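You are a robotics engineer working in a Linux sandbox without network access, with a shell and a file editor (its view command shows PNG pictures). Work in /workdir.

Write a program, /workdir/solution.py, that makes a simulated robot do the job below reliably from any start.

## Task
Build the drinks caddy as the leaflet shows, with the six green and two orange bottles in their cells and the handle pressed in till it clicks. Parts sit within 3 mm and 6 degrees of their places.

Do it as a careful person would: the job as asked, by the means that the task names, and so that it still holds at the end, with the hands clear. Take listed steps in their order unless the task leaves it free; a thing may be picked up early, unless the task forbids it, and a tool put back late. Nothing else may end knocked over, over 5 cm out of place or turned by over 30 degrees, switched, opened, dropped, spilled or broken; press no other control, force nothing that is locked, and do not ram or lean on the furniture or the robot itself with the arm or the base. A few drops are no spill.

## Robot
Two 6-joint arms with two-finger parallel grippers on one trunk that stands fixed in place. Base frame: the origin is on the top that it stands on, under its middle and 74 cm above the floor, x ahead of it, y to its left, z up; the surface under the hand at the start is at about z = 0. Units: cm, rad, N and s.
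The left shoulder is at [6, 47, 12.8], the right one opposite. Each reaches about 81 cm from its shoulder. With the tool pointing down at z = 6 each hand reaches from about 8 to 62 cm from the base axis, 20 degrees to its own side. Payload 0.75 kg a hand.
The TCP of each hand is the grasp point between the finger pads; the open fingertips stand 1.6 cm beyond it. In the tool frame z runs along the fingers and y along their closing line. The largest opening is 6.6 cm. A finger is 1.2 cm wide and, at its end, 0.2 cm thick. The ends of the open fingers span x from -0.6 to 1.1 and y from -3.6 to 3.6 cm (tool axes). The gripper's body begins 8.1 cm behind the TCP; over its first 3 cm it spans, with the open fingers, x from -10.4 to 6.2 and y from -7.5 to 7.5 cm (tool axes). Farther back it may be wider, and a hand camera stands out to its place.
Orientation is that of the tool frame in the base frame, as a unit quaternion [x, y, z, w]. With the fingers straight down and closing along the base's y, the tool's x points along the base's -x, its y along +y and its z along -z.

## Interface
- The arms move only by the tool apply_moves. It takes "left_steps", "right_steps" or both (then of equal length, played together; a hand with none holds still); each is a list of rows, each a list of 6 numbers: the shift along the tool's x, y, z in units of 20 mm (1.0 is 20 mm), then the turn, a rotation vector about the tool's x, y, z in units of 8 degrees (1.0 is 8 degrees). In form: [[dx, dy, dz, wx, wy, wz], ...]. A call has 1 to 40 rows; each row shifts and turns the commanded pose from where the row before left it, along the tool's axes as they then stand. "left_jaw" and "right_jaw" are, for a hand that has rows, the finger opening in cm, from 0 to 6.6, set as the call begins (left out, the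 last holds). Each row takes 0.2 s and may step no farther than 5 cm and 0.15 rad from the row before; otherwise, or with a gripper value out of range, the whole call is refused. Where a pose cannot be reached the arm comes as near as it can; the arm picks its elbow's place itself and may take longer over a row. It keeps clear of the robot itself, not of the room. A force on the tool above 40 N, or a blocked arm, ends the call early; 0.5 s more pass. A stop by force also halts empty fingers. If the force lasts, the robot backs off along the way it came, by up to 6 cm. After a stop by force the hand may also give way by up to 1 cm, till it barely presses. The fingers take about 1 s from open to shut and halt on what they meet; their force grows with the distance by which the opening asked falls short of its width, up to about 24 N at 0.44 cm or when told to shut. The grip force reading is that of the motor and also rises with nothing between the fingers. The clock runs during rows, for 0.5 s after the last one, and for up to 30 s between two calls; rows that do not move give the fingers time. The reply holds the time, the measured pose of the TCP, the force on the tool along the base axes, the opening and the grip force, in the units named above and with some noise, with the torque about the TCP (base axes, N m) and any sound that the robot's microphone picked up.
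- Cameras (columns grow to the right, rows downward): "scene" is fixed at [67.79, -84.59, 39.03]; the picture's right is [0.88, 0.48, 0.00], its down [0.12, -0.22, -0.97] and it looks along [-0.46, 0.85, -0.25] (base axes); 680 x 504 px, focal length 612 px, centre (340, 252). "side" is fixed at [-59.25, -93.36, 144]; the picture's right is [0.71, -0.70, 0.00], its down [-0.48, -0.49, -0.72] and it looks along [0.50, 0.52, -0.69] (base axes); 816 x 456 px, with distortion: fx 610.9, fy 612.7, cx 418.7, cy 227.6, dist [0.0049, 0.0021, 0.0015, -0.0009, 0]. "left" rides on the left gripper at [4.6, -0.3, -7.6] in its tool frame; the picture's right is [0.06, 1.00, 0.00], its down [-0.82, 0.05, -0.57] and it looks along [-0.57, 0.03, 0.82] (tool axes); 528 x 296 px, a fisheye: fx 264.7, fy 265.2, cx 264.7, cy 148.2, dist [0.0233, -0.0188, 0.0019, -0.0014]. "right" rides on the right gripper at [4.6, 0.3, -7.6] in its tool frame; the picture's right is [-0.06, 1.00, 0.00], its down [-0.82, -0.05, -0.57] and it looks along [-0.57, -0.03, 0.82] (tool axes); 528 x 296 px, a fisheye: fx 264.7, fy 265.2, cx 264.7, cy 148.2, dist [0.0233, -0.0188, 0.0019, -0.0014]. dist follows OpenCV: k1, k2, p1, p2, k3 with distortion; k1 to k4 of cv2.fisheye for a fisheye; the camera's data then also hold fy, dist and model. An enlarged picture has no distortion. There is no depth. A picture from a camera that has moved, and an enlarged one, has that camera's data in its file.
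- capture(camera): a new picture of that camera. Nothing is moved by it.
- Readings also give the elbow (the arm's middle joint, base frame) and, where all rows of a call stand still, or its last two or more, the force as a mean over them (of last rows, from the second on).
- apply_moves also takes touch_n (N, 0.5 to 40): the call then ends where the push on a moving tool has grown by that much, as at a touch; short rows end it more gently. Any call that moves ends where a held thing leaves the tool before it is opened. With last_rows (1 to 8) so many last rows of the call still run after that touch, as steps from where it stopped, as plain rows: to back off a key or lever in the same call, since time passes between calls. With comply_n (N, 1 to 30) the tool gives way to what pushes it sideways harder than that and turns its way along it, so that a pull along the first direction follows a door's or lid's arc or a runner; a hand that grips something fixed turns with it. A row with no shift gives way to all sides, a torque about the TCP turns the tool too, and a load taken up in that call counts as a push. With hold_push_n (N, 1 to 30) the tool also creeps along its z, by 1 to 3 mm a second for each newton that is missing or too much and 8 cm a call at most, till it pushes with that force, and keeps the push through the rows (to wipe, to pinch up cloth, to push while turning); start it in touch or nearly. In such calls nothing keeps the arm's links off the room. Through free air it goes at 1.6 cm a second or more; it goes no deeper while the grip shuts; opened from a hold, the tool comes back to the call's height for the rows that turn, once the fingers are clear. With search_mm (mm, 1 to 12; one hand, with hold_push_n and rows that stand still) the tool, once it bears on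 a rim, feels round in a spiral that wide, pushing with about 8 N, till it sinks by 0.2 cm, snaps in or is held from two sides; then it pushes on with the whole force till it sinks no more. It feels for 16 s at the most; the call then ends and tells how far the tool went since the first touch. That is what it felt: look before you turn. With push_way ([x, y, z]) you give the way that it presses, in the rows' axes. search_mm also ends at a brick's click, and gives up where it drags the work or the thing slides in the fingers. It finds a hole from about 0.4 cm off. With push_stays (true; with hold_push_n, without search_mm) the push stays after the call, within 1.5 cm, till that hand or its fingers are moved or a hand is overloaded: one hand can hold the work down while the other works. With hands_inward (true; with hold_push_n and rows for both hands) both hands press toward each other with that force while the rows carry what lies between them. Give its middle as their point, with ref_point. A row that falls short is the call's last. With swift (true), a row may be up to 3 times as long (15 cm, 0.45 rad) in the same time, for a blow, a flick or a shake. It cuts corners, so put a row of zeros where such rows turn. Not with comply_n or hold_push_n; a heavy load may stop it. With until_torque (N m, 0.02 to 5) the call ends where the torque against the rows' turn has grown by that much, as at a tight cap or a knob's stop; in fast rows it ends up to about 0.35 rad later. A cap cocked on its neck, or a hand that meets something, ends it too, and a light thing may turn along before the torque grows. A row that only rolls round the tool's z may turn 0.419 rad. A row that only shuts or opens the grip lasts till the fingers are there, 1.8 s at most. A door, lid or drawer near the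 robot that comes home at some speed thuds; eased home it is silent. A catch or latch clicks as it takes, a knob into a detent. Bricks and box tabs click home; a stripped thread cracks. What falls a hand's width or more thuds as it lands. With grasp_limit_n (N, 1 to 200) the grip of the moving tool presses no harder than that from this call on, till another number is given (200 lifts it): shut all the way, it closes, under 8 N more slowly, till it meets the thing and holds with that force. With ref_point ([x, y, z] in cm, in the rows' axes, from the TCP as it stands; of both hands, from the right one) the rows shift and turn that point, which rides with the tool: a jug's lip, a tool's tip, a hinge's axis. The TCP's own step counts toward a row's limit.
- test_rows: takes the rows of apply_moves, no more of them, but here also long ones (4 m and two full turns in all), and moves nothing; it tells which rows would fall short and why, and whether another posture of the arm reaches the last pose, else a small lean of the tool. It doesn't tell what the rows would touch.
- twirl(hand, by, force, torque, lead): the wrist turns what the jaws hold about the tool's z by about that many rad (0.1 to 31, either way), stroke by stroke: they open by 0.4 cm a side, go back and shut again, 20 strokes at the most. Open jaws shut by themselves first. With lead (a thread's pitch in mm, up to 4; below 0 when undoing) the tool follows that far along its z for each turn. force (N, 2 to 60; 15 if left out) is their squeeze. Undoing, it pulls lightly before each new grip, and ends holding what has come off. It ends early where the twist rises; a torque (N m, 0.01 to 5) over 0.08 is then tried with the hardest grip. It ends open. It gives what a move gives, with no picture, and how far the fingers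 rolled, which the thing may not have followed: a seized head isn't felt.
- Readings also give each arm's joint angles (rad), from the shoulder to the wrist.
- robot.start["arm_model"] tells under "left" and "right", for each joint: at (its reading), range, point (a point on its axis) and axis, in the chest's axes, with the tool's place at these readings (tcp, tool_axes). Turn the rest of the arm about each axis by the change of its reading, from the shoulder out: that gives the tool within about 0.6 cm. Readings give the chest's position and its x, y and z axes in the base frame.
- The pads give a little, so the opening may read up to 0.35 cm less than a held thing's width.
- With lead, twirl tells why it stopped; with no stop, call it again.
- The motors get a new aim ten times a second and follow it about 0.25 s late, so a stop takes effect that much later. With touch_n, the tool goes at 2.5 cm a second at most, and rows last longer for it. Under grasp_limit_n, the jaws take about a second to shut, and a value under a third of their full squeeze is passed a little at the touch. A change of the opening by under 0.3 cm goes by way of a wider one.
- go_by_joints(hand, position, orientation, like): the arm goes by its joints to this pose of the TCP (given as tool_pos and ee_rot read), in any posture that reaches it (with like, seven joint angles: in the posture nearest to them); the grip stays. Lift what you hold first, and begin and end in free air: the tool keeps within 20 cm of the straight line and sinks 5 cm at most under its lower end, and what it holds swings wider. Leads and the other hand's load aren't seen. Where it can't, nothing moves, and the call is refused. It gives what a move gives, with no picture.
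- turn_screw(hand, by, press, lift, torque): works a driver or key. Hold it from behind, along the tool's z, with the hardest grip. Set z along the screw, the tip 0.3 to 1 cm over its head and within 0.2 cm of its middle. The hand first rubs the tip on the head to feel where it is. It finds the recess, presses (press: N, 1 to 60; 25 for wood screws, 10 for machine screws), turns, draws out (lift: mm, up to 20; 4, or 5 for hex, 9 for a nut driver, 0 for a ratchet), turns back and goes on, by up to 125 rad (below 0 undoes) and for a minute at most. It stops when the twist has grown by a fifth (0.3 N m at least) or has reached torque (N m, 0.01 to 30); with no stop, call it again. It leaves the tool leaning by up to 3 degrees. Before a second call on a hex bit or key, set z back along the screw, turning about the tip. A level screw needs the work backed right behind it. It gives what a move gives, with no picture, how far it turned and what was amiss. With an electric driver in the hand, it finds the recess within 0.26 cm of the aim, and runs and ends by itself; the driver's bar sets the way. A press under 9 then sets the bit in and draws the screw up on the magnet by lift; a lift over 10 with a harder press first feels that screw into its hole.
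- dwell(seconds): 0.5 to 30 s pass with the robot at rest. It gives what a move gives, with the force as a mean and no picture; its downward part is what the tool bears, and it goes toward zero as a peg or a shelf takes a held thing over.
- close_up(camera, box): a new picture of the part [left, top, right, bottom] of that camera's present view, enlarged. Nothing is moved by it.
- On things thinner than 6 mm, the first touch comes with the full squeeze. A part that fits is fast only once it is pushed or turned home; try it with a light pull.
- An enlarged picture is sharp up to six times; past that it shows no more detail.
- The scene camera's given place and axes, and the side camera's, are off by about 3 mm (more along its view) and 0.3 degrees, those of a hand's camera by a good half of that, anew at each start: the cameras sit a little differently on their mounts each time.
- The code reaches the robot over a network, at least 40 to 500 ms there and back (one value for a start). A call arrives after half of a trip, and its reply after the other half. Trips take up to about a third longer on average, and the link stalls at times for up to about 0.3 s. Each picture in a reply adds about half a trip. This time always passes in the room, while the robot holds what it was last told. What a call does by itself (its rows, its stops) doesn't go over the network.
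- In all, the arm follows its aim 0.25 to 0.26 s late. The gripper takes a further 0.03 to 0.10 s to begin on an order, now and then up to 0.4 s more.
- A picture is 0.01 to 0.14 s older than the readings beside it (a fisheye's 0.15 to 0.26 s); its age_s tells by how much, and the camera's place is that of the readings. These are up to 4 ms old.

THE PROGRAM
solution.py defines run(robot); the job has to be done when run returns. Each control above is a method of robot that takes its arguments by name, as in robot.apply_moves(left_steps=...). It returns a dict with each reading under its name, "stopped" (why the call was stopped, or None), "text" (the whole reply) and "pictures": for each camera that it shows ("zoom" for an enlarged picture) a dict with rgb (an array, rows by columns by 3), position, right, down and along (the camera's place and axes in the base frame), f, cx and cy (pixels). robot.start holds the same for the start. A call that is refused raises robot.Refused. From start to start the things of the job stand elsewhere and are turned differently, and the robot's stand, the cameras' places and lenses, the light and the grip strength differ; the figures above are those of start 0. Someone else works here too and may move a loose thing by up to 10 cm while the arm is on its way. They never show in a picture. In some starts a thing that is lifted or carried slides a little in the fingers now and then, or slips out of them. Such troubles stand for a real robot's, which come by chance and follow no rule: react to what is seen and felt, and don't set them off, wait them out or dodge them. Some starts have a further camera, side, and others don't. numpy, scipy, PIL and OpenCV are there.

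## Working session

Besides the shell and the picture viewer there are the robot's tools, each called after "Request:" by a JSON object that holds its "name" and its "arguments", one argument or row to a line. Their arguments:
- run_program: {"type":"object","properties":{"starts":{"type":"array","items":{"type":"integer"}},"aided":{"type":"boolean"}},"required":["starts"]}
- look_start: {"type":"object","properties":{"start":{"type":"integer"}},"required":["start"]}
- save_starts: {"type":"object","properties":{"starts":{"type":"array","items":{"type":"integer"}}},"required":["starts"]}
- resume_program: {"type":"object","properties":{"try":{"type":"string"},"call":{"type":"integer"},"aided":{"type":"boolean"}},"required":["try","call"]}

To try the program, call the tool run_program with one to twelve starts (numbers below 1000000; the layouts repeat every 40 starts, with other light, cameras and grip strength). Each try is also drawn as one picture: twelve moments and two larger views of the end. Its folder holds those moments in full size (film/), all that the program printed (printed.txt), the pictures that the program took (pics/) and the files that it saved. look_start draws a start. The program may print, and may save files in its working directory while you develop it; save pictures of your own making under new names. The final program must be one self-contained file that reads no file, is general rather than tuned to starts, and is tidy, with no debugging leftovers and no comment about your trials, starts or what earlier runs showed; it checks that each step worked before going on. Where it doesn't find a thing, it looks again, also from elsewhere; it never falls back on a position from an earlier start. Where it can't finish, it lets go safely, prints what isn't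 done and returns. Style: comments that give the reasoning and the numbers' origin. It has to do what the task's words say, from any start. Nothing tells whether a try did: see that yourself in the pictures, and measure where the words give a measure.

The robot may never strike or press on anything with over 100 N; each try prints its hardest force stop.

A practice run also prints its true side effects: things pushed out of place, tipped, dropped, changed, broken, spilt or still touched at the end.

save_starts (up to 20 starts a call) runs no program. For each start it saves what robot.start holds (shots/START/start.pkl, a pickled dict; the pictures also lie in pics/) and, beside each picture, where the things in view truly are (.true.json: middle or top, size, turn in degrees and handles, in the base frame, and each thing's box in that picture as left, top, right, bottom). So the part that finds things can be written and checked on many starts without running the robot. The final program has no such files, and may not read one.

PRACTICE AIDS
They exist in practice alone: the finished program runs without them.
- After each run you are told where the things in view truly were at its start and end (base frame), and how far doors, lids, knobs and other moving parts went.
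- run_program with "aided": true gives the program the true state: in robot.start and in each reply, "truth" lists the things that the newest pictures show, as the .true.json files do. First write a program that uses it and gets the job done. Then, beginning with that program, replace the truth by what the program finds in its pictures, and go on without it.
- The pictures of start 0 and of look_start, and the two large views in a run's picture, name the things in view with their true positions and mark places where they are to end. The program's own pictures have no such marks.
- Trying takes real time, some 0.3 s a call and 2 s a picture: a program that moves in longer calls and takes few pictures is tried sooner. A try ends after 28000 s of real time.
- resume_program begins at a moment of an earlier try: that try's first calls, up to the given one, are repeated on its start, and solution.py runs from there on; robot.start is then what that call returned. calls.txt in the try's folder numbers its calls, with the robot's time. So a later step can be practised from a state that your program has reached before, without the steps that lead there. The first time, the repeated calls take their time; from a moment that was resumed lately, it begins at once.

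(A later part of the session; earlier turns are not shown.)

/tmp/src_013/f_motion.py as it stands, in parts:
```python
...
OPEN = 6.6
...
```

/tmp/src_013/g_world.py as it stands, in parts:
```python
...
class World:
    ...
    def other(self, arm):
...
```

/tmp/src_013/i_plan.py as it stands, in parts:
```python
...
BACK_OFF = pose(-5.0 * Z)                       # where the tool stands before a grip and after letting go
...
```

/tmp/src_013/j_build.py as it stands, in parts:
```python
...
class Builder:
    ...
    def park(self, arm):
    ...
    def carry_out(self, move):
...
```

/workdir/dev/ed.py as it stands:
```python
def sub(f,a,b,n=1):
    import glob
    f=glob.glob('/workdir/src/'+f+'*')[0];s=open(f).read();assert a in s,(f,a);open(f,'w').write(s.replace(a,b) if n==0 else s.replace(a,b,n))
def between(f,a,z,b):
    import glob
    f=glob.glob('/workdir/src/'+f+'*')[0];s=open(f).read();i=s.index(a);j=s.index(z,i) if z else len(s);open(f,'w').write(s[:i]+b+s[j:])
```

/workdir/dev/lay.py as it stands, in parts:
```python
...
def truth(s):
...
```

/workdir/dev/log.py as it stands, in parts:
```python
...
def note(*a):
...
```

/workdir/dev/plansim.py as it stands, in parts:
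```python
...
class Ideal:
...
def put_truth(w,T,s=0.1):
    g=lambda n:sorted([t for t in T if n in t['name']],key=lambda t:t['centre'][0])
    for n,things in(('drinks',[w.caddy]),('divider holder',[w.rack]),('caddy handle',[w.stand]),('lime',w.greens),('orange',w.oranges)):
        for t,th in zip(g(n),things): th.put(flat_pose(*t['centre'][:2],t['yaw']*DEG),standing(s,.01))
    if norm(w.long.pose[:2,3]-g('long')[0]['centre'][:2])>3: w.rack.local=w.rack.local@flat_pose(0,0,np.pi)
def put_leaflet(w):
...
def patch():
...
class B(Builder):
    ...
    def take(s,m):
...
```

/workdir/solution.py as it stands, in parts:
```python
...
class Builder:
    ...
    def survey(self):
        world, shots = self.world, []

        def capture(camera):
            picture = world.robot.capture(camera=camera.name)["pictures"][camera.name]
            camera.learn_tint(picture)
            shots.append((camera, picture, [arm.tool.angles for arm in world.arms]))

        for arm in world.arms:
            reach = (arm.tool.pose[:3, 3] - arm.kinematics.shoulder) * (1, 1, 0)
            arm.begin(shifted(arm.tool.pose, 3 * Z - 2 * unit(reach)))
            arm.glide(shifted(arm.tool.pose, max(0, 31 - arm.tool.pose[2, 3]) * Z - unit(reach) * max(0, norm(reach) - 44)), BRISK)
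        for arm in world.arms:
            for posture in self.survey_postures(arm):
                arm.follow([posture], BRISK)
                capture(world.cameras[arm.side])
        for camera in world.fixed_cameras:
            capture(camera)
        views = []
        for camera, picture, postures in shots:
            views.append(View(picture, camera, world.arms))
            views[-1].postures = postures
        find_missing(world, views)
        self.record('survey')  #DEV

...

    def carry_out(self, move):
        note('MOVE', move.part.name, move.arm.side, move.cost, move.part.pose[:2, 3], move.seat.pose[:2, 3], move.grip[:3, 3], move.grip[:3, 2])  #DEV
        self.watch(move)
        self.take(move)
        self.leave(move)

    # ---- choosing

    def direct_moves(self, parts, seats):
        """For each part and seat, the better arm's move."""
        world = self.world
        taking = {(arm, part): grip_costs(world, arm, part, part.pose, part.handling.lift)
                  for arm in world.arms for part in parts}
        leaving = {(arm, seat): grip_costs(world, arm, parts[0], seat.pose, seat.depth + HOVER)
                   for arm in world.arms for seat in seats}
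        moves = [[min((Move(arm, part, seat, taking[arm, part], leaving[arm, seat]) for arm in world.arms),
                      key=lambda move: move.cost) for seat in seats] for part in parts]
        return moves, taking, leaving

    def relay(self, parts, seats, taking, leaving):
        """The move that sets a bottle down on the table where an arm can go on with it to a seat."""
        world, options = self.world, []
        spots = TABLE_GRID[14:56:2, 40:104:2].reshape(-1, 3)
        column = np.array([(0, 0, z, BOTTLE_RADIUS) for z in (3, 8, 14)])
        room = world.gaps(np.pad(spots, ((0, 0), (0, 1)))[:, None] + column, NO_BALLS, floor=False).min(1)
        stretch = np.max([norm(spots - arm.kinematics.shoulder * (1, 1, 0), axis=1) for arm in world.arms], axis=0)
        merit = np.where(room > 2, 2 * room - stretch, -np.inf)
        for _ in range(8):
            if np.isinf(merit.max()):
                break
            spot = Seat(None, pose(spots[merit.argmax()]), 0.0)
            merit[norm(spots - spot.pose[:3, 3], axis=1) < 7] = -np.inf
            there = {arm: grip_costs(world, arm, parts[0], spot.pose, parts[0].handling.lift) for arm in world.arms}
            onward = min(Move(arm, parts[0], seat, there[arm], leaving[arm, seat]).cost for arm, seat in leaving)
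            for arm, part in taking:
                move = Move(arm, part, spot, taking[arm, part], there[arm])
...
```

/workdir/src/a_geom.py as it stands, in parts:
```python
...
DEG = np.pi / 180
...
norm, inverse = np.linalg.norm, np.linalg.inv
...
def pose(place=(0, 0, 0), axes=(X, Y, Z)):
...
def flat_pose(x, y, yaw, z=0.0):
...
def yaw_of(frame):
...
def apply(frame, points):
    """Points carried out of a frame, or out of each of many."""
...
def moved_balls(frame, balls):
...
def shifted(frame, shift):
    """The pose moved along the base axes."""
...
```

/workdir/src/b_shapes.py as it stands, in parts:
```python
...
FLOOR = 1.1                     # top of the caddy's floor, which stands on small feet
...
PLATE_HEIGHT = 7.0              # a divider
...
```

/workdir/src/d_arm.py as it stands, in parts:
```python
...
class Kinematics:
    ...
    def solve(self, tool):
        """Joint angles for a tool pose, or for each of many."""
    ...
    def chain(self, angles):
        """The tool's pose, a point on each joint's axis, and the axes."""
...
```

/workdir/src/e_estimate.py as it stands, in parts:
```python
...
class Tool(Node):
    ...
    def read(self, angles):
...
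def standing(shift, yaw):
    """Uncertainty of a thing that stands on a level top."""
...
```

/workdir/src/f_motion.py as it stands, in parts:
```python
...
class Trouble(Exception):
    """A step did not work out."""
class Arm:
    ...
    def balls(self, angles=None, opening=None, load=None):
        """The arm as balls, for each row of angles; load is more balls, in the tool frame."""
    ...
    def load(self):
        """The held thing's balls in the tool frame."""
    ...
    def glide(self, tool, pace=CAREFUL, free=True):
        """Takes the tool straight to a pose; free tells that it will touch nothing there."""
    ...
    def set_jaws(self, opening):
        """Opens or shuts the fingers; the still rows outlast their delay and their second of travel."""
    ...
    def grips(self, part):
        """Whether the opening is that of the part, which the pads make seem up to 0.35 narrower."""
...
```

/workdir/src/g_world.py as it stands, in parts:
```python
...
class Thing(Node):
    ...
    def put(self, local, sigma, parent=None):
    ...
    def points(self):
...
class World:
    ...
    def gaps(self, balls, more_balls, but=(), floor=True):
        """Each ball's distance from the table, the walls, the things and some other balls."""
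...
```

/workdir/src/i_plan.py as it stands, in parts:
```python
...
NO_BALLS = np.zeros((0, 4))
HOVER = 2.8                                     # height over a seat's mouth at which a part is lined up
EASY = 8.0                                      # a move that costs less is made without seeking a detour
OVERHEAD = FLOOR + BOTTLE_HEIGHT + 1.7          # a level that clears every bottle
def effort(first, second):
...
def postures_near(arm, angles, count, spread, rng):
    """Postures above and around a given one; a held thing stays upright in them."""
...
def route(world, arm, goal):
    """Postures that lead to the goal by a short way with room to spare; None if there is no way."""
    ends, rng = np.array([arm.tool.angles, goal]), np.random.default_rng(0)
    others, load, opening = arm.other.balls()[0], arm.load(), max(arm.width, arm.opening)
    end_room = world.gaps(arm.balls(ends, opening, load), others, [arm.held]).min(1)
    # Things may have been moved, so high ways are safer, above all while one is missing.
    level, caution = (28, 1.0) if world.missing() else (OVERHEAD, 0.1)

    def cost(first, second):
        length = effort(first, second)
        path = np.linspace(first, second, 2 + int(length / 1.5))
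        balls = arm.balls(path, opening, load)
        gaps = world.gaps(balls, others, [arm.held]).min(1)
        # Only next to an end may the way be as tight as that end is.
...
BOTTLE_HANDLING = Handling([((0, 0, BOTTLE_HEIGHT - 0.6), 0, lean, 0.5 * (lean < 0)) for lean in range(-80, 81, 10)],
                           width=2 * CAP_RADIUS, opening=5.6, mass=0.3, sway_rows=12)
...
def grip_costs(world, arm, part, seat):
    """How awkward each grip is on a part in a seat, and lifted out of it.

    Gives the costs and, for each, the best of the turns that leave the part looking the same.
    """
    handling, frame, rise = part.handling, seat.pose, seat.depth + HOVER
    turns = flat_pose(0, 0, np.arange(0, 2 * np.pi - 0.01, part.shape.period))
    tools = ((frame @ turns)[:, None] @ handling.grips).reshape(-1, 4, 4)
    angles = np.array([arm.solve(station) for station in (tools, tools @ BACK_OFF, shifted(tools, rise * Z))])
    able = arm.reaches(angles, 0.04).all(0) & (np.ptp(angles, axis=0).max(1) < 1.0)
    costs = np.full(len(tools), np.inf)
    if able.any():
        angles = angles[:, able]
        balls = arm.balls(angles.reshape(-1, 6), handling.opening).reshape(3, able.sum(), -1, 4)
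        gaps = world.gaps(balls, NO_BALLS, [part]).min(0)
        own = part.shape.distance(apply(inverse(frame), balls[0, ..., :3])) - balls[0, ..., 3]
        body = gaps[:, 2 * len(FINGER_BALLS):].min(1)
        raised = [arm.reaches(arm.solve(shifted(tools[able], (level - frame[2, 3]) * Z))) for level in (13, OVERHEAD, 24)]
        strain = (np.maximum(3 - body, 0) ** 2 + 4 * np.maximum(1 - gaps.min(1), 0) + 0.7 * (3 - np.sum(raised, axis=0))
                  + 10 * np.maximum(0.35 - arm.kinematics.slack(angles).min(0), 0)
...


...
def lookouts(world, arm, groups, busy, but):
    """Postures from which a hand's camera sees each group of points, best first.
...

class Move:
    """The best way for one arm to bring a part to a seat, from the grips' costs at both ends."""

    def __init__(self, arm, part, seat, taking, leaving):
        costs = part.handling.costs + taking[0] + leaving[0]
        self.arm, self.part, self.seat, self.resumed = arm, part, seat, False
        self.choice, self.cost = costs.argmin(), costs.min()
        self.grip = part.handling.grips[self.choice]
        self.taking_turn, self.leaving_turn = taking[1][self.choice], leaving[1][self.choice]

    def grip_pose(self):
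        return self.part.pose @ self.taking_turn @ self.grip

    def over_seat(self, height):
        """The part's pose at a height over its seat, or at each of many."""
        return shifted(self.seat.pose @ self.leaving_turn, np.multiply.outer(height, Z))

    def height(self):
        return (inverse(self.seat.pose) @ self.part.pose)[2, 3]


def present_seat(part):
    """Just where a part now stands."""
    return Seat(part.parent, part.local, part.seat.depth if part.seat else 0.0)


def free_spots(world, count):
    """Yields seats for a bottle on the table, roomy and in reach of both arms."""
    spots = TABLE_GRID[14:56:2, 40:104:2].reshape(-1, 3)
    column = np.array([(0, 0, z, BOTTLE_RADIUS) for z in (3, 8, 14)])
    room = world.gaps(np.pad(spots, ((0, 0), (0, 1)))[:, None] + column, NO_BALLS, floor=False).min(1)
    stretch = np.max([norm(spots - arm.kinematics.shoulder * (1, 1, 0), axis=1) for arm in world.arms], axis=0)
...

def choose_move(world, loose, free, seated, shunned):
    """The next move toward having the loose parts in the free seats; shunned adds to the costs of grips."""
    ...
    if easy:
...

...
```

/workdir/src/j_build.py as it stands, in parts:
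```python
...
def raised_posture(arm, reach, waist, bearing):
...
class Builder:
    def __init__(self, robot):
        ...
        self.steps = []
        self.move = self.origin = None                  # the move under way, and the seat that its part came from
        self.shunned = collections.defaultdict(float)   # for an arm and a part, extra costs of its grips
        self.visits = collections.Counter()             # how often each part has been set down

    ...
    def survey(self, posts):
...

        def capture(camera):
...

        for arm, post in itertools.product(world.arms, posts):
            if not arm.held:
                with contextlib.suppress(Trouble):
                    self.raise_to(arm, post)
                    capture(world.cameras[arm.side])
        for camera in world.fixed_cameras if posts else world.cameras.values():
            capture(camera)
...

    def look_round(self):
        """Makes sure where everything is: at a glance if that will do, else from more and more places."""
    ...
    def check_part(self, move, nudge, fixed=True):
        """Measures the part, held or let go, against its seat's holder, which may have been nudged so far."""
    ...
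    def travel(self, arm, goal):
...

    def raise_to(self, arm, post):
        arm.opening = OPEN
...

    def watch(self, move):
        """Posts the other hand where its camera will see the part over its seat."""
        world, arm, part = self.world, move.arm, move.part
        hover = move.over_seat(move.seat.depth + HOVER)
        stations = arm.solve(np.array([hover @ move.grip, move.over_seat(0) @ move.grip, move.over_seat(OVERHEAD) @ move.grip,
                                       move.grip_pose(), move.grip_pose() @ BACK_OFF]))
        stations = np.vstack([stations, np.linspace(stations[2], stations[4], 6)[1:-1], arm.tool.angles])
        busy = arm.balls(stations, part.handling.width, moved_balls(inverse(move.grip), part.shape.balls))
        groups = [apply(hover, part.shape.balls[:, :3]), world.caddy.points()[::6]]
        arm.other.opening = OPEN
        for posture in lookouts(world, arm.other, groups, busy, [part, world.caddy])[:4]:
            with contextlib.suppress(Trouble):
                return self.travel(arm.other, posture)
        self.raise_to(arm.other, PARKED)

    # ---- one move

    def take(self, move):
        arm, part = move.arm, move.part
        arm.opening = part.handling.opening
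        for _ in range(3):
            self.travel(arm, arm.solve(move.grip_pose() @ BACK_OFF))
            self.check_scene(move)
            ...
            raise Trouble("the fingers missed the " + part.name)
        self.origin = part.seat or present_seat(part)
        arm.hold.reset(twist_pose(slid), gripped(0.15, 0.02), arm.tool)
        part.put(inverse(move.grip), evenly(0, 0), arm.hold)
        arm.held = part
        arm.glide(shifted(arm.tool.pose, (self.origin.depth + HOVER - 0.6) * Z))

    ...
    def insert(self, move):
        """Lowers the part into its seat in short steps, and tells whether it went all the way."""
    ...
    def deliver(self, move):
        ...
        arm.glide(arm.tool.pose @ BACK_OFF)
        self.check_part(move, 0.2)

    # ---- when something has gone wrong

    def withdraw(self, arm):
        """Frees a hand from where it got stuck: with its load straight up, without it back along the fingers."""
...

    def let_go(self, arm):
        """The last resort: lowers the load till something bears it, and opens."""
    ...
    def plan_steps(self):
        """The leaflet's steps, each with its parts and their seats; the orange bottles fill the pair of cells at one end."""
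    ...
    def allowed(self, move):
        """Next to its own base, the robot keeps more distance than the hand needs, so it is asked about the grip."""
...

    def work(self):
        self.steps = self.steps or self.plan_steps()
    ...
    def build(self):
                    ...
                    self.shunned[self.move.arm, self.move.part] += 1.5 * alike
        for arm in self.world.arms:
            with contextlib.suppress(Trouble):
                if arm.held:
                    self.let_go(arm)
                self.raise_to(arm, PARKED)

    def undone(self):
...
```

```bash
cd /workdir && export OMP_NUM_THREADS=1; (python3 dev/plansim.py $(seq 1 20) > /tmp/p1 2>&1 & python3 dev/plansim.py $(seq 21 39) > /tmp/p2 2>&1; wait); cat /tmp/p1 /tmp/p2 | cut -c1-220 | uniq
```

```text
1 ok lL0:0 sL-10:2 sL-10:1 sL10:1 gR40:3 gR30:3 gR30:2 gR30:2 gR30:1 gL40:4 oR10:1 oR20:0 hR40:5 | 756s cpu 19s surv 3.1 gap 1.1 look -0.15
2 ok lL10:2 sL10:3 sL10:1 sR10:10 sL10:5 gR40:3 gR30:2 gR30:2 gR20:4 gL40:2 gL30:2 oR20:2 oR10:1 hR40:8 | 822s cpu 18s surv 3.1 gap 0.8 look -0.22
Setback: there is no free way for the left arm
3 ok lL0:0 sL10:1 sL-10:0 sL10:1 gR30:2 gR30:3 gR30:3 gL20:1 gL30:3 >R50:12 gL20:2 oR50:5 oL40:3 hL0:6 hL0:9 hR-20:9 | 1005s cpu 63s surv 3.1 gap 1.0 look -0.34
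4 ok lL0:0 sL10:1 sL-10:1 sL-10:0 gR50:5 gR40:4 gR30:2 gL40:4 gL30:2 gL20:0 oR30:2 oR30:2 hL-50:9 | 757s cpu 17s surv 5.0 gap 1.0 look -0.11
5 ok lL10:1 sL30:4 sL0:3 sL10:1 gR50:4 gR40:4 gR30:2 gR30:2 gR30:2 gL30:3 oR20:2 oR10:1 hR-50:10 | 770s cpu 17s surv 3.1 gap 1.0 look -0.14
6 ok lL0:0 sL-10:1 sL10:1 sL10:1 gR50:5 gR50:5 gL40:3 gL30:3 gL10:0 gL50:7 oR40:3 oR30:2 hL40:5 | 751s cpu 17s surv 3.3 gap 1.0 look -0.13
7 ok lL0:0 sL10:1 sL10:1 sL10:1 gR50:5 gR40:3 gR30:3 gL30:4 gL40:4 gL10:0 oR30:2 oL30:2 hL-50:8 | 763s cpu 18s surv 5.0 gap 1.0 look -0.15
8 ok lL0:0 sL10:1 sL10:1 sL-10:1 gR50:6 gR50:5 gL30:2 gL30:3 gL50:7 >R30:4 gL20:1 oR30:3 oL10:1 hL40:7 | 773s cpu 19s surv 5.0 gap 1.0 look -0.21
9 ok lL0:0 sL-10:1 sL-10:0 sL-10:0 gR40:3 gR40:3 gR30:2 gR30:2 gL30:3 gL40:6 oR40:4 oR10:1 hR40:6 | 809s cpu 26s surv 3.1 gap 1.0 look -0.15
10 ok lL0:0 sL10:1 sL10:1 sL-10:0 gR40:4 gR40:3 gR30:2 gR30:2 gR30:3 gL30:4 oR40:4 oR30:3 hL-50:8 | 811s cpu 26s surv -7.0 gap -7.2 look -0.15
11 ok lL0:0 sL10:1 sL-10:0 sL10:1 gR40:4 gR40:4 gR40:4 gL30:2 gL30:1 gL50:11 oR50:5 >R10:4 oL30:2 hR10:6 | 807s cpu 21s surv 3.1 gap 1.0 look -0.15
12 ok lL0:0 sL10:1 sL10:1 sL-10:0 gR50:7 gR40:3 gR40:4 gR30:2 gR30:2 gR40:3 oR50:5 oR30:3 hL-50:8 | 829s cpu 24s surv 3.1 gap 1.1 look -0.12
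13 ok lL0:0 sL-10:1 sL-10:1 sL-10:1 gR60:7 gR60:7 gR50:4 gL30:3 gL20:1 gL50:7 oR50:5 oR40:3 hL30:3 | 796s cpu 19s surv 5.0 gap 1.0 look -0.23
Setback: no arm can bring the green bottle to its place
14 ['handle', 'green bottle', 'orange bottle', 'orange bottle'] lL0:0 sL10:1 sL10:1 sL10:1 gR60:7 gR50:5 gL30:2 gL30:3 gL20:0 | 537s cpu 22s surv 5.0 gap 1.0 look -0.22
15 ok lL0:0 sL-10:1 sL-10:1 sL10:1 gR40:5 gR40:3 gR30:2 gR30:2 gR30:1 gR10:1 oR30:2 oR10:1 hL30:9 | 777s cpu 23s surv -5.5 gap -5.6 look -0.14
Setback: no arm can bring the green bottle to its place
16 ['handle', 'green bottle', 'orange bottle', 'orange bottle'] lL0:0 sL10:1 sL10:1 sL10:1 gR50:7 gR50:5 gL10:0 gL50:7 >R30:4 gL20:1 | 600s cpu 25s surv 5.0 gap 1.1 look -0.11
17 ok lL0:0 sL10:0 sL10:0 sL10:0 gR40:3 gR30:2 gR30:2 gR30:2 gR20:1 gL30:3 oR40:4 oR30:1 hR-10:8 | 785s cpu 26s surv 3.1 gap 1.1 look -0.33
18 ok lL10:1 sL20:3 sL-10:1 sL10:0 gR30:1 gR30:1 gR30:3 gR20:1 gR20:1 gR0:1 oR40:3 oR20:1 hL0:5 | 784s cpu 18s surv 3.1 gap 1.0 look -0.12
19 ok lL0:0 sL-10:1 sL-10:1 sL-10:1 gR50:6 gR50:5 gL30:3 gL30:1 gL50:5 >R10:4 gL10:1 oR60:6 oR40:4 hL40:7 | 794s cpu 19s surv 5.0 gap 1.0 look -0.20
20 ok lL0:0 sL-10:1 sL-10:1 sL-10:1 gR60:8 gR50:7 gR50:5 gR40:3 gL40:4 >R40:5 gL10:0 oR30:3 oL30:5 hL40:8 | 837s cpu 18s surv 5.0 gap 1.0 look -0.17
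21 ok lL0:0 sL-10:0 sL-10:0 sL-10:0 gR50:5 gR50:5 gR40:3 gR40:3 gL20:2 >R40:6 gL20:2 oR30:2 oR30:2 hL30:4 | 836s cpu 19s surv 5.0 gap 1.1 look -0.22
22 ok lL0:1 sL-10:1 sL-10:0 sR10:4 sL-10:1 gR40:4 gR30:2 gR30:2 gR30:2 gR20:1 gR10:1 oR10:1 oR20:0 hR-10:7 | 840s cpu 19s surv 3.0 gap 0.8 look -0.13
23 ok lL0:0 sL10:3 sL10:1 sL10:2 gR40:4 gR40:3 gR30:2 gL30:1 gL40:4 gL10:0 oR40:3 oR20:1 hL-50:8 | 737s cpu 16s surv 5.0 gap 1.0 look -0.09
24 ok lL10:1 sL30:4 sL10:1 sL0:2 gR50:8 gR40:3 gR30:2 gR30:2 gR20:1 gL20:0 oR30:1 oR20:0 hR-50:9 | 759s cpu 19s surv 3.1 gap 1.0 look -0.06
25 ok lL10:1 sL-10:1 sL-10:1 sR0:5 sL10:1 gR40:4 gR30:2 gR30:2 gR30:1 gR10:1 gL30:2 oR20:1 oR10:0 hL40:6 | 842s cpu 20s surv -8.5 gap -8.7 look -0.23
26 ok lL0:0 sL10:1 sL-10:1 sL-10:1 gR40:3 gR30:2 gR40:2 gR30:2 gL30:3 gL40:5 oR40:4 oR10:1 hL30:4 | 793s cpu 18s surv 3.1 gap 1.0 look -0.14
27 ok lL0:0 sL-10:1 sL10:1 sL-10:0 gR40:3 gR50:6 gR30:2 gR30:2 gR20:1 gR30:1 oR30:2 oR30:1 hL40:7 | 769s cpu 18s surv 3.0 gap 1.0 look -0.12
28 ok lL0:0 sL-10:1 sL-10:1 sL10:0 gR40:3 gR30:2 gR30:2 gR30:2 gR30:2 gL30:3 oR40:6 oR30:3 hR0:6 | 839s cpu 19s surv 3.1 gap 1.0 look -0.10
29 ok lL0:0 sL-10:1 sL-10:1 sL-10:0 gR40:4 gR40:3 gR30:2 gL40:4 gL40:5 >R70:14 gL10:0 oR30:2 oR20:1 hL30:4 | 775s cpu 18s surv 5.0 gap 1.0 look -0.13
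30 ok lL0:0 sL10:1 sL10:1 sL-10:0 gR50:4 gR40:4 gR30:2 gR30:3 gL50:5 gL60:7 oR20:1 oR20:1 hL40:4 | 817s cpu 20s surv 5.0 gap 1.0 look -0.19
Setback: no arm can bring the orange bottle to its place
31 ['handle', 'orange bottle'] lL0:0 sL10:1 sL10:1 sL10:1 gR40:3 gR30:2 gR30:2 gR30:3 gL30:2 gL20:4 oR30:3 | 650s cpu 27s surv -6.2 gap -6.3 look -0.15
Setback: the divider holder can't be found
32 ['handle', 'long divider', 'short divider', 'short divider', 'short divider', 'green bottle', 'green bottle', 'green bottle', 'green bottle', 'green bottle', 'green bottle', 'orange bottle', 'orange bottle']  | 1420s 
33 ok lL0:1 sL10:2 sL-10:1 sL-10:1 gR40:3 gR40:3 gR30:2 gR30:2 gR30:1 >R60:15 gL10:1 oR30:1 oR20:1 hR-50:9 | 813s cpu 24s surv 3.1 gap 1.0 look -0.13
34 ok lL0:0 sL10:1 sL10:1 sL10:1 gR50:4 gR50:4 gL50:6 gL30:2 gL30:3 >R60:11 gL10:0 oR30:3 oR40:3 hL40:7 | 817s cpu 20s surv 5.0 gap 1.0 look -0.20
35 ok lL0:0 sL10:1 sL10:1 sL10:1 gR60:8 gR50:4 gR40:5 gL40:4 gL30:1 gL50:5 oR40:4 oL30:1 hL30:4 | 784s cpu 21s surv 5.0 gap 1.1 look -0.29
36 ok lL0:0 sL-10:0 sL10:0 sL10:0 gR60:7 gR50:5 gR50:5 gR40:3 gL20:3 gL30:2 oR40:3 oR30:2 hL-20:8 | 789s cpu 19s surv 5.0 gap 1.0 look -0.13
37 ok lL0:1 sL10:0 sL10:0 sL10:0 gR30:2 gR30:2 gR30:1 gR30:1 gR20:1 >R60:12 gL10:1 oR30:1 oR10:0 hR-50:9 | 805s cpu 22s surv 3.1 gap 1.0 look -0.16
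38 ok lL10:1 sL10:0 sL10:0 sL10:0 gR40:3 gR30:2 gR30:2 gR20:1 gR20:1 gR10:1 oR30:1 oR20:1 hR0:4 | 770s cpu 22s surv 3.1 gap 1.0 look -0.07
39 ok lL0:0 sL10:1 sL10:1 sL10:1 gR40:3 gR40:3 gR30:2 gR30:3 gR30:2 gR30:1 oR40:2 oR30:1 hR-20:9 | 787s cpu 22s surv 3.1 gap 1.1 look -0.05
```

```bash
cd /workdir && export OMP_NUM_THREADS=1; for n in 14 16 31; do python3 dev/plansim.py $n -v 2>&1 | grep -E "^(costs|MOVE|TROUBLE)" | uniq | sed -n '9,26p' | cut -c1-200; echo; done
```

```text
costs [3.16 0.47 4.96 2.47 4.96  inf] [0.48 0.48 0.47 0.47 0.49 1.03]
MOVE green bottle right 6.850084049505519 [ 38.1 -28. ] [41.26 12.67] [ 0.   0.  14.6] [ 0.87  0.   -0.5 ]
costs [3.17 0.47 4.99 2.48  inf] [0.48 0.48 0.47 0.47 0.49]
MOVE green bottle right 4.9875513173302295 [ 28.5 -26.7] [34.87 12.34] [ 0.   0.  14.6] [ 0.77  0.   -0.64]
costs [3.17 0.47 2.48  inf] [0.48 0.48 0.47 0.47]
MOVE green bottle left 2.4797862579231817 [29.5 -8.2] [40.93 19.06] [ 0.   0.  14.6] [ 0.5   0.   -0.87]
costs [3.17 0.47  inf] [0.48 0.48 0.47]
MOVE green bottle left 3.1690367203169325 [  7.6 -16. ] [34.54 18.73] [ 0.   0.  14.6] [ 0.5   0.   -0.87]
costs [0.48  inf] [0.48 0.48]
MOVE green bottle left 0.4779195565279529 [20.8  4.3] [34.2  25.12] [ 0.   0.  14.6] [ 0.34  0.   -0.94]
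costs [inf] [inf]
TROUBLE no arm can bring the green bottle to its place
costs [inf] [inf]
TROUBLE no arm can bring the green bottle to its place
costs [inf] [inf]
TROUBLE no arm can bring the green bottle to its place
costs [inf] [inf]
TROUBLE no arm can bring the green bottle to its place

costs [4.84 0.13 4.91 4.9  4.85  inf] [0.13 0.15 0.15 0.13 0.13 0.5 ]
MOVE green bottle right 6.623101104569512 [ 53.6 -24. ] [35.16 15.24] [ 0.   0.  14.6] [ 0.77  0.   -0.64]
costs [4.99 0.13 5.06 5.05  inf] [0.13 0.15 0.15 0.13 0.13]
MOVE green bottle right 5.0506241513295445 [ 41.5 -25.5] [28.84 16.24] [ 0.   0.  14.6] [ 0.77  0.   -0.64]
costs [6.82 0.13  inf  inf] [0.13 0.15 0.15 0.13]
MOVE green bottle left 0.12745535509018308 [14.5  6.3] [36.16 21.56] [ 0.   0.  14.6] [ 0.17  0.   -0.98]
costs [6.82  inf  inf] [6.82 6.87 6.88]
MOVE green bottle left 6.824595426011381 [  7.4 -24.9] [30.84 28.88] [ 0.   0.  14.6] [ 0.77  0.   -0.64]
costs [inf inf] [inf inf]
MOVE green bottle right 3.5802524235003954 [ 28.3 -28.4] [14.  4.] [ 0.   0.  14.6] [ 0.5   0.   -0.87]
costs [0.52  inf] [0.52 0.62]
MOVE green bottle left 0.5220612155113744 [14.  4.] [37.16 27.88] [ 0.   0.  14.6] [ 0.34  0.   -0.94]
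costs [inf] [inf]
TROUBLE no arm can bring the green bottle to its place
costs [inf] [inf]
TROUBLE no arm can bring the green bottle to its place
costs [inf] [inf]
TROUBLE no arm can bring the green bottle to its place

costs [1.73 1.81 1.77 1.77 1.76 1.78] [1.73 2.79 1.73 2.61 1.75 2.44]
MOVE green bottle right 2.812167546130717 [ 51.9 -27.4] [16.17 13.28] [ 0.   0.  14.6] [ 0.64  0.   -0.77]
costs [1.73 1.81 1.77 1.77 1.76] [1.73 1.73 2.71 1.75 2.44]
MOVE green bottle right 1.7952516852981906 [33.4 -9.4] [27.2   4.16] [ 0.   0.  14.6] [ 0.5   0.   -0.87]
costs [1.73 1.81 1.78 1.77] [1.73 1.91 2.71 2.44]
MOVE green bottle right 1.7661520623249616 [ 50.  -41.4] [14.73  7.04] [ 0.   0.  14.6] [ 0.5   0.   -0.87]
costs [2.44 2.82 2.79] [2.73 2.71 2.44]
MOVE green bottle right 2.8200129029066057 [ 24.5 -21.5] [20.96  5.6 ] [ 0.   0.  14.6] [ 0.5   0.   -0.87]
costs [2.44 2.91] [2.71 2.44]
MOVE green bottle left 2.4389454019990238 [ 13.7 -11.4] [28.64 10.4 ] [ 0.   0.  14.6] [ 0.5   0.   -0.87]
costs [3.71] [3.71]
MOVE green bottle left 3.706545699666291 [ 24.7 -11.1] [22.4  11.84] [ 0.   0.  14.6] [ 0.34  0.   -0.94]
costs [2.88  inf] [2.88 5.8 ]
MOVE orange bottle right 2.8809097946713935 [ 20.3 -49.2] [33.43  2.72] [ 0.   0.  14.6] [ 0.5   0.   -0.87]
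costs [inf] [inf]
TROUBLE no arm can bring the orange bottle to its place
costs [inf] [inf]
TROUBLE no arm can bring the orange bottle to its place
```

```bash
cd /workdir && export OMP_NUM_THREADS=1; cat > /tmp/t.py <<'EOF'
import sys;sys.path.insert(0,'dev')
from plansim import *
patch()
for n in (14,16,31):
    r=Ideal(n);b=B.me=B(r);b.T=truth(n);b.out=[];B.true=None
    import io
    with contextlib.redirect_stdout(io.StringIO()): b.build()
    w=b.world
    for t in w.greens+w.oranges:
        if not t.parent:
            print(n,t.name,t.pose[:2,3],norm(t.pose[:2,3]-(6,-47)),[grip_costs(w,a,t,present_seat(t))[0].min() for a in w.arms])
    print(w.stand.pose[:2,3],yaw_of(w.stand.pose)/DEG)
EOF
python3 /tmp/t.py; diff <(sed -n '/^def grip_costs/,/^def pointing/p' /tmp/src_013/i_plan.py) <(sed -n '/^def grip_costs/,/^def pointing/p' src/i_plan.py)
```

```text
14 green bottle [64.1  0.5] 75.04571939824416 [np.float64(inf), np.float64(inf)]
14 orange bottle [19.5 -8.6] 40.70393101409248 [np.float64(0.44469708836836574), np.float64(0.03062086023065161)]
14 orange bottle [ 21.1 -37.3] 17.947144619688117 [np.float64(inf), np.float64(0.008642526379001585)]
[52.9  9.6] -96.0
16 green bottle [63.3  2.1] 75.45926053175978 [np.float64(inf), np.float64(inf)]
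16 orange bottle [17.8 -5.3] 43.33739724533535 [np.float64(0.17193270048085746), np.float64(0.011560239199936831)]
16 orange bottle [ 34.8 -16.7] 41.80346875559491 [np.float64(2.0258766196556612), np.float64(0.014687783991740748)]
[50.4 14.4] -84.0
31 orange bottle [66.9  1.7] 77.97756087490812 [np.float64(inf), np.float64(inf)]
[49.5  2.2] -79.0
1,2c1,2
< def grip_costs(world, arm, part, frame, rise):
<     """How awkward each grip is on a part at this pose, and lifted from it by rise.
---
> def grip_costs(world, arm, part, seat):
>     """How awkward each grip is on a part in a seat, and lifted out of it.
6c6
<     handling = part.handling
---
>     handling, frame, rise = part.handling, seat.pose, seat.depth + HOVER
18c18,19
<         strain = (np.maximum(3 - body, 0) ** 2 + 4 * np.maximum(1 - gaps.min(1), 0)
---
>         raised = [arm.reaches(arm.solve(shifted(tools[able], (level - frame[2, 3]) * Z))) for level in (13, OVERHEAD, 24)]
>         strain = (np.maximum(3 - body, 0) ** 2 + 4 * np.maximum(1 - gaps.min(1), 0) + 0.7 * (3 - np.sum(raised, axis=0))
```

```bash
cd /workdir && export OMP_NUM_THREADS=1; cat > /tmp/t.py <<'EOF'
import sys;sys.path.insert(0,'dev')
from plansim import *
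patch()
for n in range(40):
    if n==32: continue
    r=Ideal(n);w=World(r);put_truth(w,truth(n));put_leaflet(w)
    for t in w.greens+w.oranges:
        if not t.known: print(n,'unknown');continue
        d=[norm(t.pose[:2,3]-a.kinematics.shoulder[:2]) for a in w.arms]
        c=[(grip_costs(w,a,t,present_seat(t))[0]+t.handling.costs) for a in w.arms]
        if min(x.min() for x in c)>6: print(n,t.name,t.pose[:2,3],np.array(d),np.array([x.min() for x in c]),[x.argmin()*10-80 for x in c],w.stand.pose[:2,3],round(yaw_of(w.stand.pose)/DEG))
EOF
python3 /tmp/t.py; diff /tmp/src_013/d_arm.py src/d_arm.py;  grep -n "BOTTLE_HANDLING =" -A2 /tmp/src_013/i_plan.py
```

```text
3 green bottle [63.6 -5.7] [78.07 70.88] [ inf 8.08] [np.int64(-80), np.int64(50)] [50.4  0.6] -95
6 green bottle [65.5 11.1] [69.49 83.15] [6.93  inf] [np.int64(50), np.int64(-80)] [51.5 12. ] -90
11 green bottle [65.2  7.3] [71.29 80.34] [8.23  inf] [np.int64(50), np.int64(-80)] [52.9 -4.7] -81
12 green bottle [ 68.1 -17.4] [89.47 68.78] [inf 6.3] [np.int64(-80), np.int64(50)] [50.1  3.2] -90
14 green bottle [64.1  0.5] [74.42 75.05] [inf inf] [np.int64(-80), np.int64(-80)] [52.9  9.6] -96
16 green bottle [63.3  2.1] [72.8  75.45] [inf inf] [np.int64(-80), np.int64(-80)] [50.4 14.4] -84
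24 green bottle [67.4 -9.8] [83.64 71.78] [ inf 6.33] [np.int64(-80), np.int64(50)] [51.  -1.2] -92
29 green bottle [63.8  2.4] [72.98 76.03] [  inf 10.36] [np.int64(-80), np.int64(70)] [47.9 14.9] -96
31 orange bottle [66.9  1.7] [75.91 77.97] [inf inf] [np.int64(-80), np.int64(-80)] [49.5  2.2] -79
33 green bottle [65.  -5.3] [78.84 72.25] [  inf 10.95] [np.int64(-80), np.int64(60)] [50.2  0.2] -93
34 green bottle [67.7 -8.5] [83.   72.73] [ inf 8.18] [np.int64(-80), np.int64(60)] [52.2  5.6] -83
37 green bottle [70.4 -9.9] [85.93 74.33] [ inf 7.87] [np.int64(-80), np.int64(60)] [49.8  2.1] -91
77a78
> LINK_RADII = [3.8] * 6 + [4.6] + [3.2] * 4 + [4.0]      # forearm to elbow, upper arm to its corner
92:BOTTLE_HANDLING = Handling([((0, 0, BOTTLE_HEIGHT - 0.6), 0, lean, 0.5 * (lean < 0))
93-                            for lean in range(-80, 81, 10)], 2 * CAP_RADIUS, 5.6, 3.0, (0.2, 0.2), 0.3)
94-# The handle is held in the middle of its bar, from above or, for more reach, from the side.
```

View /workdir/shots/31/pics/000_scene.png

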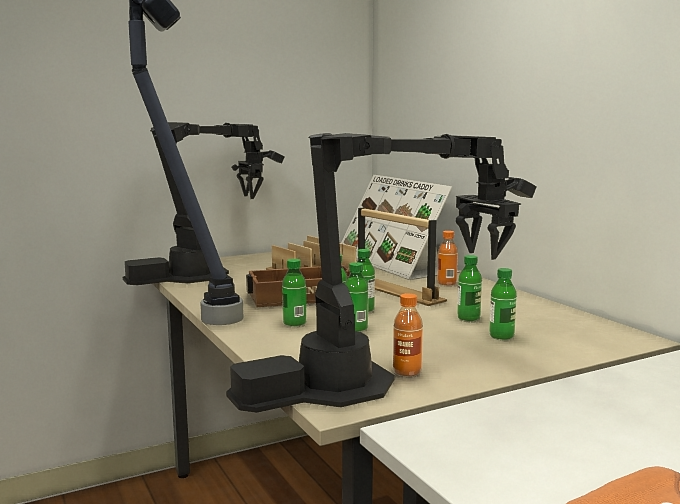

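```bash
cd /workdir && cat > /tmp/e.py <<'EOF'
import sys;sys.path.insert(0,'dev')
from ed import *
sub('i_','''    # Things may have been moved, so high ways''','''    if end_room[1] < -0.2:
        return None
    # Things may have been moved, so high ways''')
sub('i_','def grip_costs(world, arm, part, seat):','def grip_costs(world, arm, part, seat, but=()):')
sub('i_','gaps = world.gaps(balls, NO_BALLS, [part]).min(0)','gaps = world.gaps(balls, NO_BALLS, [part, *but]).min(0)')
between('i_','class Move:','def present_seat','''class Move:
    """The best way for one arm to bring a part to a seat, from the grips' costs at both ends."""

    def __init__(self, arm, part, seat, taking, leaving, aside=None):
        costs = part.handling.costs + taking[0] + leaving[0]
        self.arm, self.part, self.seat = arm, part, seat
        self.aside = aside              # a move by which the other arm holds something out of the way meanwhile
        self.origin, self.resumed = part.seat or present_seat(part), False
        self.choice, self.cost = costs.argmin(), costs.min() + (aside.cost + 3 if aside else 0)
        self.grip = part.handling.grips[self.choice]
        self.taking_turn, self.leaving_turn = taking[1][self.choice], leaving[1][self.choice]

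    def grip_pose(self):
        return self.part.pose @ self.taking_turn @ self.grip

    def over_seat(self, height):
        """The part's pose at a height over its seat, or at each of many."""
        return shifted(self.seat.pose @ self.leaving_turn, np.multiply.outer(height, Z))

    def height(self):
        return (inverse(self.seat.pose) @ self.part.pose)[2, 3]

    def busy(self):
        """The balls of the arm and the part at stations along the move, first hovering over the seat."""
        over = self.over_seat(np.array([self.seat.depth + HOVER, 0, OVERHEAD])) @ self.grip
        stations = self.arm.solve(np.array([*over, self.grip_pose(), self.grip_pose() @ BACK_OFF]))
        stations = np.vstack([stations, np.linspace(stations[2], stations[4], 6)[1:-1], self.arm.tool.angles])
        return self.arm.balls(stations, self.part.handling.width, moved_balls(inverse(self.grip), self.part.shape.balls))


''')
between('i_','def choose_move',None,'''def by_cost(move):
    return move.cost


def relays(world, taking, leaving):
    """Moves that set a bottle down on the way, to be gripped anew; each costs as much as both legs."""
    handle, bottle = world.handle, world.greens[0]
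    starts = [(arm, part, costs, None) for (arm, part), costs in taking.items()]
    for arm, part in taking if handle.parent is world.stand else ():
        # A bottle far behind the handle can be reached only while the other hand holds the handle up.
        holding = grip_costs(world, arm.other, handle, present_seat(handle))
        starts.append((arm, part, grip_costs(world, arm, part, present_seat(part), [handle]),
                       Move(arm.other, handle, handle.seat, holding, holding)))
    for spot in free_spots(world, 8):
        there = {arm: grip_costs(world, arm, bottle, spot) for arm in world.arms}
        move = min((Move(arm, part, spot, costs, there[arm], aside) for arm, part, costs, aside in starts), key=by_cost)
        move.cost += 2 + min(Move(arm, bottle, seat, there[arm], costs).cost for (arm, seat), costs in leaving.items())
        yield move


def swaps(world, taking, leaving, seated):
    """Moves that pass a seated divider on, as it can't stand alone, and leave its slot to a loose one."""
    for part in seated:
        there = {arm: grip_costs(world, arm, part, present_seat(part)) for arm in world.arms}
        move = min((Move(arm, part, seat, there[arm], costs) for (arm, seat), costs in leaving.items()), key=by_cost)
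        move.cost += 2 + min(Move(arm, loose, part.seat, costs, there[arm]).cost for (arm, loose), costs in taking.items())
        yield move


def choose_move(world, loose, free, seated, shunned):
    """The next move toward having the loose parts in the free seats; shunned adds to the costs of grips."""
    taking = {(arm, part): grip_costs(world, arm, part, present_seat(part)) for arm in world.arms for part in loose}
    leaving = {(arm, seat): grip_costs(world, arm, loose[0], seat) for arm in world.arms for seat in free}
    for key, (costs, _) in taking.items():
        costs += shunned[key]
    moves = [[min((Move(arm, part, seat, taking[arm, part], leaving[arm, seat]) for arm in world.arms), key=by_cost)
              for seat in free] for part in loose]
    costs = np.array([[move.cost for move in row] for row in moves])
    note('costs', costs.min(1), costs.min(0))  #DEV
    easy = [moves[a][b] for a, b in zip(*linear_sum_assignment(np.minimum(costs, EASY))) if costs[a, b] < EASY]
    if easy:
        # The seat farthest from its arm comes first, before nearer parts stand in the way.
        return max(easy, key=lambda move: norm(move.seat.pose[:3, 3] - move.arm.kinematics.shoulder))
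    bottles = loose[0].handling is BOTTLE_HANDLING
    detours = relays(world, taking, leaving) if bottles else swaps(world, taking, leaving, seated)
    move = min(itertools.chain(*moves, detours), key=by_cost)
    if np.isinf(move.cost):
        raise Trouble("no arm can bring the %s to its place" % loose[0].name)
    return move
''')
sub('i_','handle, bottle = world.handle, world.greens[0]','handle, (_, bottle) = world.handle, next(iter(taking))')
between('j_','    def watch(self, move):','    # ---- one move','''    def watch(self, move):
        """Posts the other hand where its camera will see the part over its seat."""
        world, watcher, holder = self.world, move.arm.other, move.seat.holder or self.world.caddy
        groups = [apply(move.over_seat(move.seat.depth + HOVER), move.part.shape.balls[:, :3]), holder.points()[::6]]
        watcher.opening = OPEN
        self.travel_to_any(watcher, [*lookouts(world, watcher, groups, move.busy(), [move.part, holder])[:4],
                                     raised_posture(watcher, *PARKED)])

    def make_way(self, move):
        """Takes the other hand, with what it holds, well clear of a move."""
        world, arm = self.world, move.arm.other
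        postures = postures_near(arm, arm.tool.angles, 300, 40, np.random.default_rng(0))
        room = world.gaps(arm.balls(postures, load=arm.load()), np.vstack(move.busy()) + (0, 0, 0, 3), [arm.held]).min(1)
        self.travel_to_any(arm, postures[np.argsort(effort(postures, arm.tool.angles) - 20 * room)[:4]])

''')
sub('j_','''    def raise_to(self''','''    def travel_to_any(self, arm, goals):
        for goal in goals[:-1]:
            with contextlib.suppress(Trouble):
                return self.travel(arm, goal)
        self.travel(arm, goals[-1])

    def raise_to(self''')
sub('j_','''        self.move = self.origin = None                  # the move under way, and the seat that its part came from
''','''        self.under_way = []                             # the moves that have been begun, the latest last
''')
sub('j_','''        for arm, post in itertools.product(world.arms, posts):
            if not arm.held:
                with contextlib.suppress(Trouble):
                    self.raise_to(arm, post)
                    capture(world.cameras[arm.side])
''','''        for arm in world.arms:
            for post in () if arm.held else posts:
                with contextlib.suppress(Trouble):
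                    self.raise_to(arm, post)
                    capture(world.cameras[arm.side])
            self.park()
''')
sub('j_','''    def watch(self, move):''','''    def park(self):
        """Draws back the free hands, the higher one first."""
        for arm in sorted(self.world.arms, key=lambda arm: -arm.tool.pose[2, 3]):
            with contextlib.suppress(Trouble):
                if not arm.held and effort(arm.tool.angles, raised_posture(arm, *PARKED)) > 3:
                    self.raise_to(arm, PARKED)

    def watch(self, move):''')
sub('j_','''        arm.opening = part.handling.opening
        for _ in range(3):''','''        arm.opening = part.handling.opening
        self.under_way.append(move)
        for _ in range(3):''')
sub('j_','        self.origin = part.seat or present_seat(part)\n','')
sub('j_','self.origin.depth','move.origin.depth')
sub('j_','''        self.check_part(move, 0.2)

''','''        self.under_way.pop()
        self.check_part(move, 0.2)

''')
between('j_','    def withdraw(self','    def let_go','''    def withdraw(self, move):
        """Frees a hand from where it got stuck: with its load straight up, without it back along the fingers."""
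        arm = move.arm
        if arm.held and not arm.grips(arm.held):
            arm.held.placed, arm.held = False, None
        if arm.held:
            arm.glide(shifted(arm.tool.pose, max(0.5, FLOOR + PLATE_HEIGHT + 1 - arm.held.pose[2, 3]) * Z))
        else:
            arm.set_jaws(move.part.handling.opening)
            if self.world.gaps(arm.balls(), NO_BALLS).min() < 1.5:
                arm.glide(arm.tool.pose @ BACK_OFF)

    def recover(self):
        """Gets clear, looks round, and sets down the parts that are still held."""
        for move in self.under_way:
            with contextlib.suppress(Trouble):
                self.withdraw(move)
        self.under_way = [move for move in self.under_way if move.arm.held]
        self.park()
        self.look_round()
        while self.under_way:
            self.under_way[-1] = move = self.onward(self.under_way[-1])
            if not move.arm.other.held:
                self.watch(move)
            self.deliver(move)

    def onward(self, move):
        """How to go on with a part in hand: to its seat once more, and after that back to where it came from."""
        held = np.where(np.arange(len(move.part.handling.grips)) == move.choice, 0, np.inf)
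        for seat in (move.origin, move.seat) if move.resumed else (move.seat, move.origin):
            onward = Move(move.arm, move.part, seat, (held, [pose()] * len(held)),
                          grip_costs(self.world, move.arm, move.part, seat))
            onward.origin, onward.resumed = move.origin, True
            if np.isfinite(onward.cost):
                return onward
        raise Trouble("there is nowhere to put the " + move.part.name)

''')
between('j_','    def work(self','        for arm in self.world.arms:\n            with contextlib.suppress(Trouble):\n                if arm.held:','''    def carry_out(self, move):
        first = move.aside or move
        self.watch(first)
        self.take(first)
        if move.aside:
            self.park()
            self.make_way(move)
            self.take(move)
            self.deliver(move)
            self.watch(first)
        self.deliver(first)

    def work(self):
        self.steps = self.steps or self.plan_steps()
        for move in iter(self.next_move, None):
            note('MOVE', move.part.name, move.arm.side, move.cost, move.part.pose[:2, 3], move.seat.pose[:2, 3], move.grip[:3, 3], move.grip[:3, 2], bool(move.aside))  #DEV
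            if self.allowed(move):
                self.carry_out(move)
            else:
                self.shunned[move.arm, move.part] += BARRED * (np.arange(len(move.part.handling.grips)) == move.choice)

    def build(self):
        for _ in range(SETBACKS):
            try:
                self.recover()
                self.work()
                break
            except (Trouble, self.world.robot.Refused) as trouble:
                print("Setback:", trouble)
                note('TROUBLE', trouble)  #DEV
                for move in self.under_way[-1:]:
                    # Another time, the part is gripped from another direction.
                    alike = move.part.handling.grips[:, :3, 2] @ move.grip[:3, 2] > np.cos(15 * DEG)
                    self.shunned[move.arm, move.part] += 1.5 * alike
''')
sub('j_','''                    self.let_go(arm)
                self.raise_to(arm, PARKED)
''','''                    self.let_go(arm)
        self.park()
''')
EOF
python3 /tmp/e.py
python3 - <<'EOF'
s=open('/workdir/dev/plansim.py').read()
s=s.replace("    if norm(w.long.pose","""    if not w.rack.placed:
        c=np.mean([t['centre'][:2] for t in g('long')+g('short')],0);w.rack.put(flat_pose(*c,g('long')[0]['yaw']*DEG),standing(s,.01))
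    if norm(w.long.pose""")
open('/workdir/dev/plansim.py','w').write(s)
EOF
export OMP_NUM_THREADS=1; (python3 dev/plansim.py 14 16 31 32 10 15 > /tmp/p1 2>&1 & python3 dev/plansim.py 29 33 3 11 25 37 > /tmp/p2 2>&1; wait); cat /tmp/p1 /tmp/p2 | cut -c1-220 | uniq
```

```text
Traceback (most recent call last):
  File "/workdir/dev/plansim.py", line 48, in <module>
    b.build()
    ~~~~~~~^^
  File "/workdir/src/j_build.py", line 378, in build
    self.work()
    ~~~~~~~~~^^
  File "/workdir/src/j_build.py", line 370, in work
    self.carry_out(move)
    ~~~~~~~~~~~~~~^^^^^^
  File "/workdir/src/j_build.py", line 356, in carry_out
    self.take(first)
    ~~~~~~~~~^^^^^^^
  File "/workdir/dev/plansim.py", line 42, in take
    s.out.append('%s%s%d:%.0f'%(m.part.name[0] if m.seat.holder else '>',m.arm.side[0].upper(),round(np.degrees(np.arcsin(m.grip[0,2]))),m.cost));super().take(m)
                                                                                                                                                  ~~~~~~~~~~~~^^^
  File "/workdir/src/j_build.py", line 173, in take
    arm.set_jaws(0.0)
    ~~~~~~~~~~~~^^^^^
  File "/workdir/dev/plansim.py", line 27, in jaws
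    def jaws(self,o): self.opening=o;self.width=o or B.me.move.part.handling.width;self.robot.rows+=9
                                                     ^^^^^^^^^
AttributeError: 'B' object has no attribute 'move'
Traceback (most recent call last):
  File "/workdir/dev/plansim.py", line 48, in <module>
    b.build()
    ~~~~~~~^^
  File "/workdir/src/j_build.py", line 378, in build
    self.work()
    ~~~~~~~~~^^
  File "/workdir/src/j_build.py", line 370, in work
    self.carry_out(move)
    ~~~~~~~~~~~~~~^^^^^^
  File "/workdir/src/j_build.py", line 356, in carry_out
    self.take(first)
    ~~~~~~~~~^^^^^^^
  File "/workdir/dev/plansim.py", line 42, in take
    s.out.append('%s%s%d:%.0f'%(m.part.name[0] if m.seat.holder else '>',m.arm.side[0].upper(),round(np.degrees(np.arcsin(m.grip[0,2]))),m.cost));super().take(m)
                                                                                                                                                  ~~~~~~~~~~~~^^^
  File "/workdir/src/j_build.py", line 173, in take
    arm.set_jaws(0.0)
    ~~~~~~~~~~~~^^^^^
  File "/workdir/dev/plansim.py", line 27, in jaws
    def jaws(self,o): self.opening=o;self.width=o or B.me.move.part.handling.width;self.robot.rows+=9
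                                                     ^^^^^^^^^
AttributeError: 'B' object has no attribute 'move'
```

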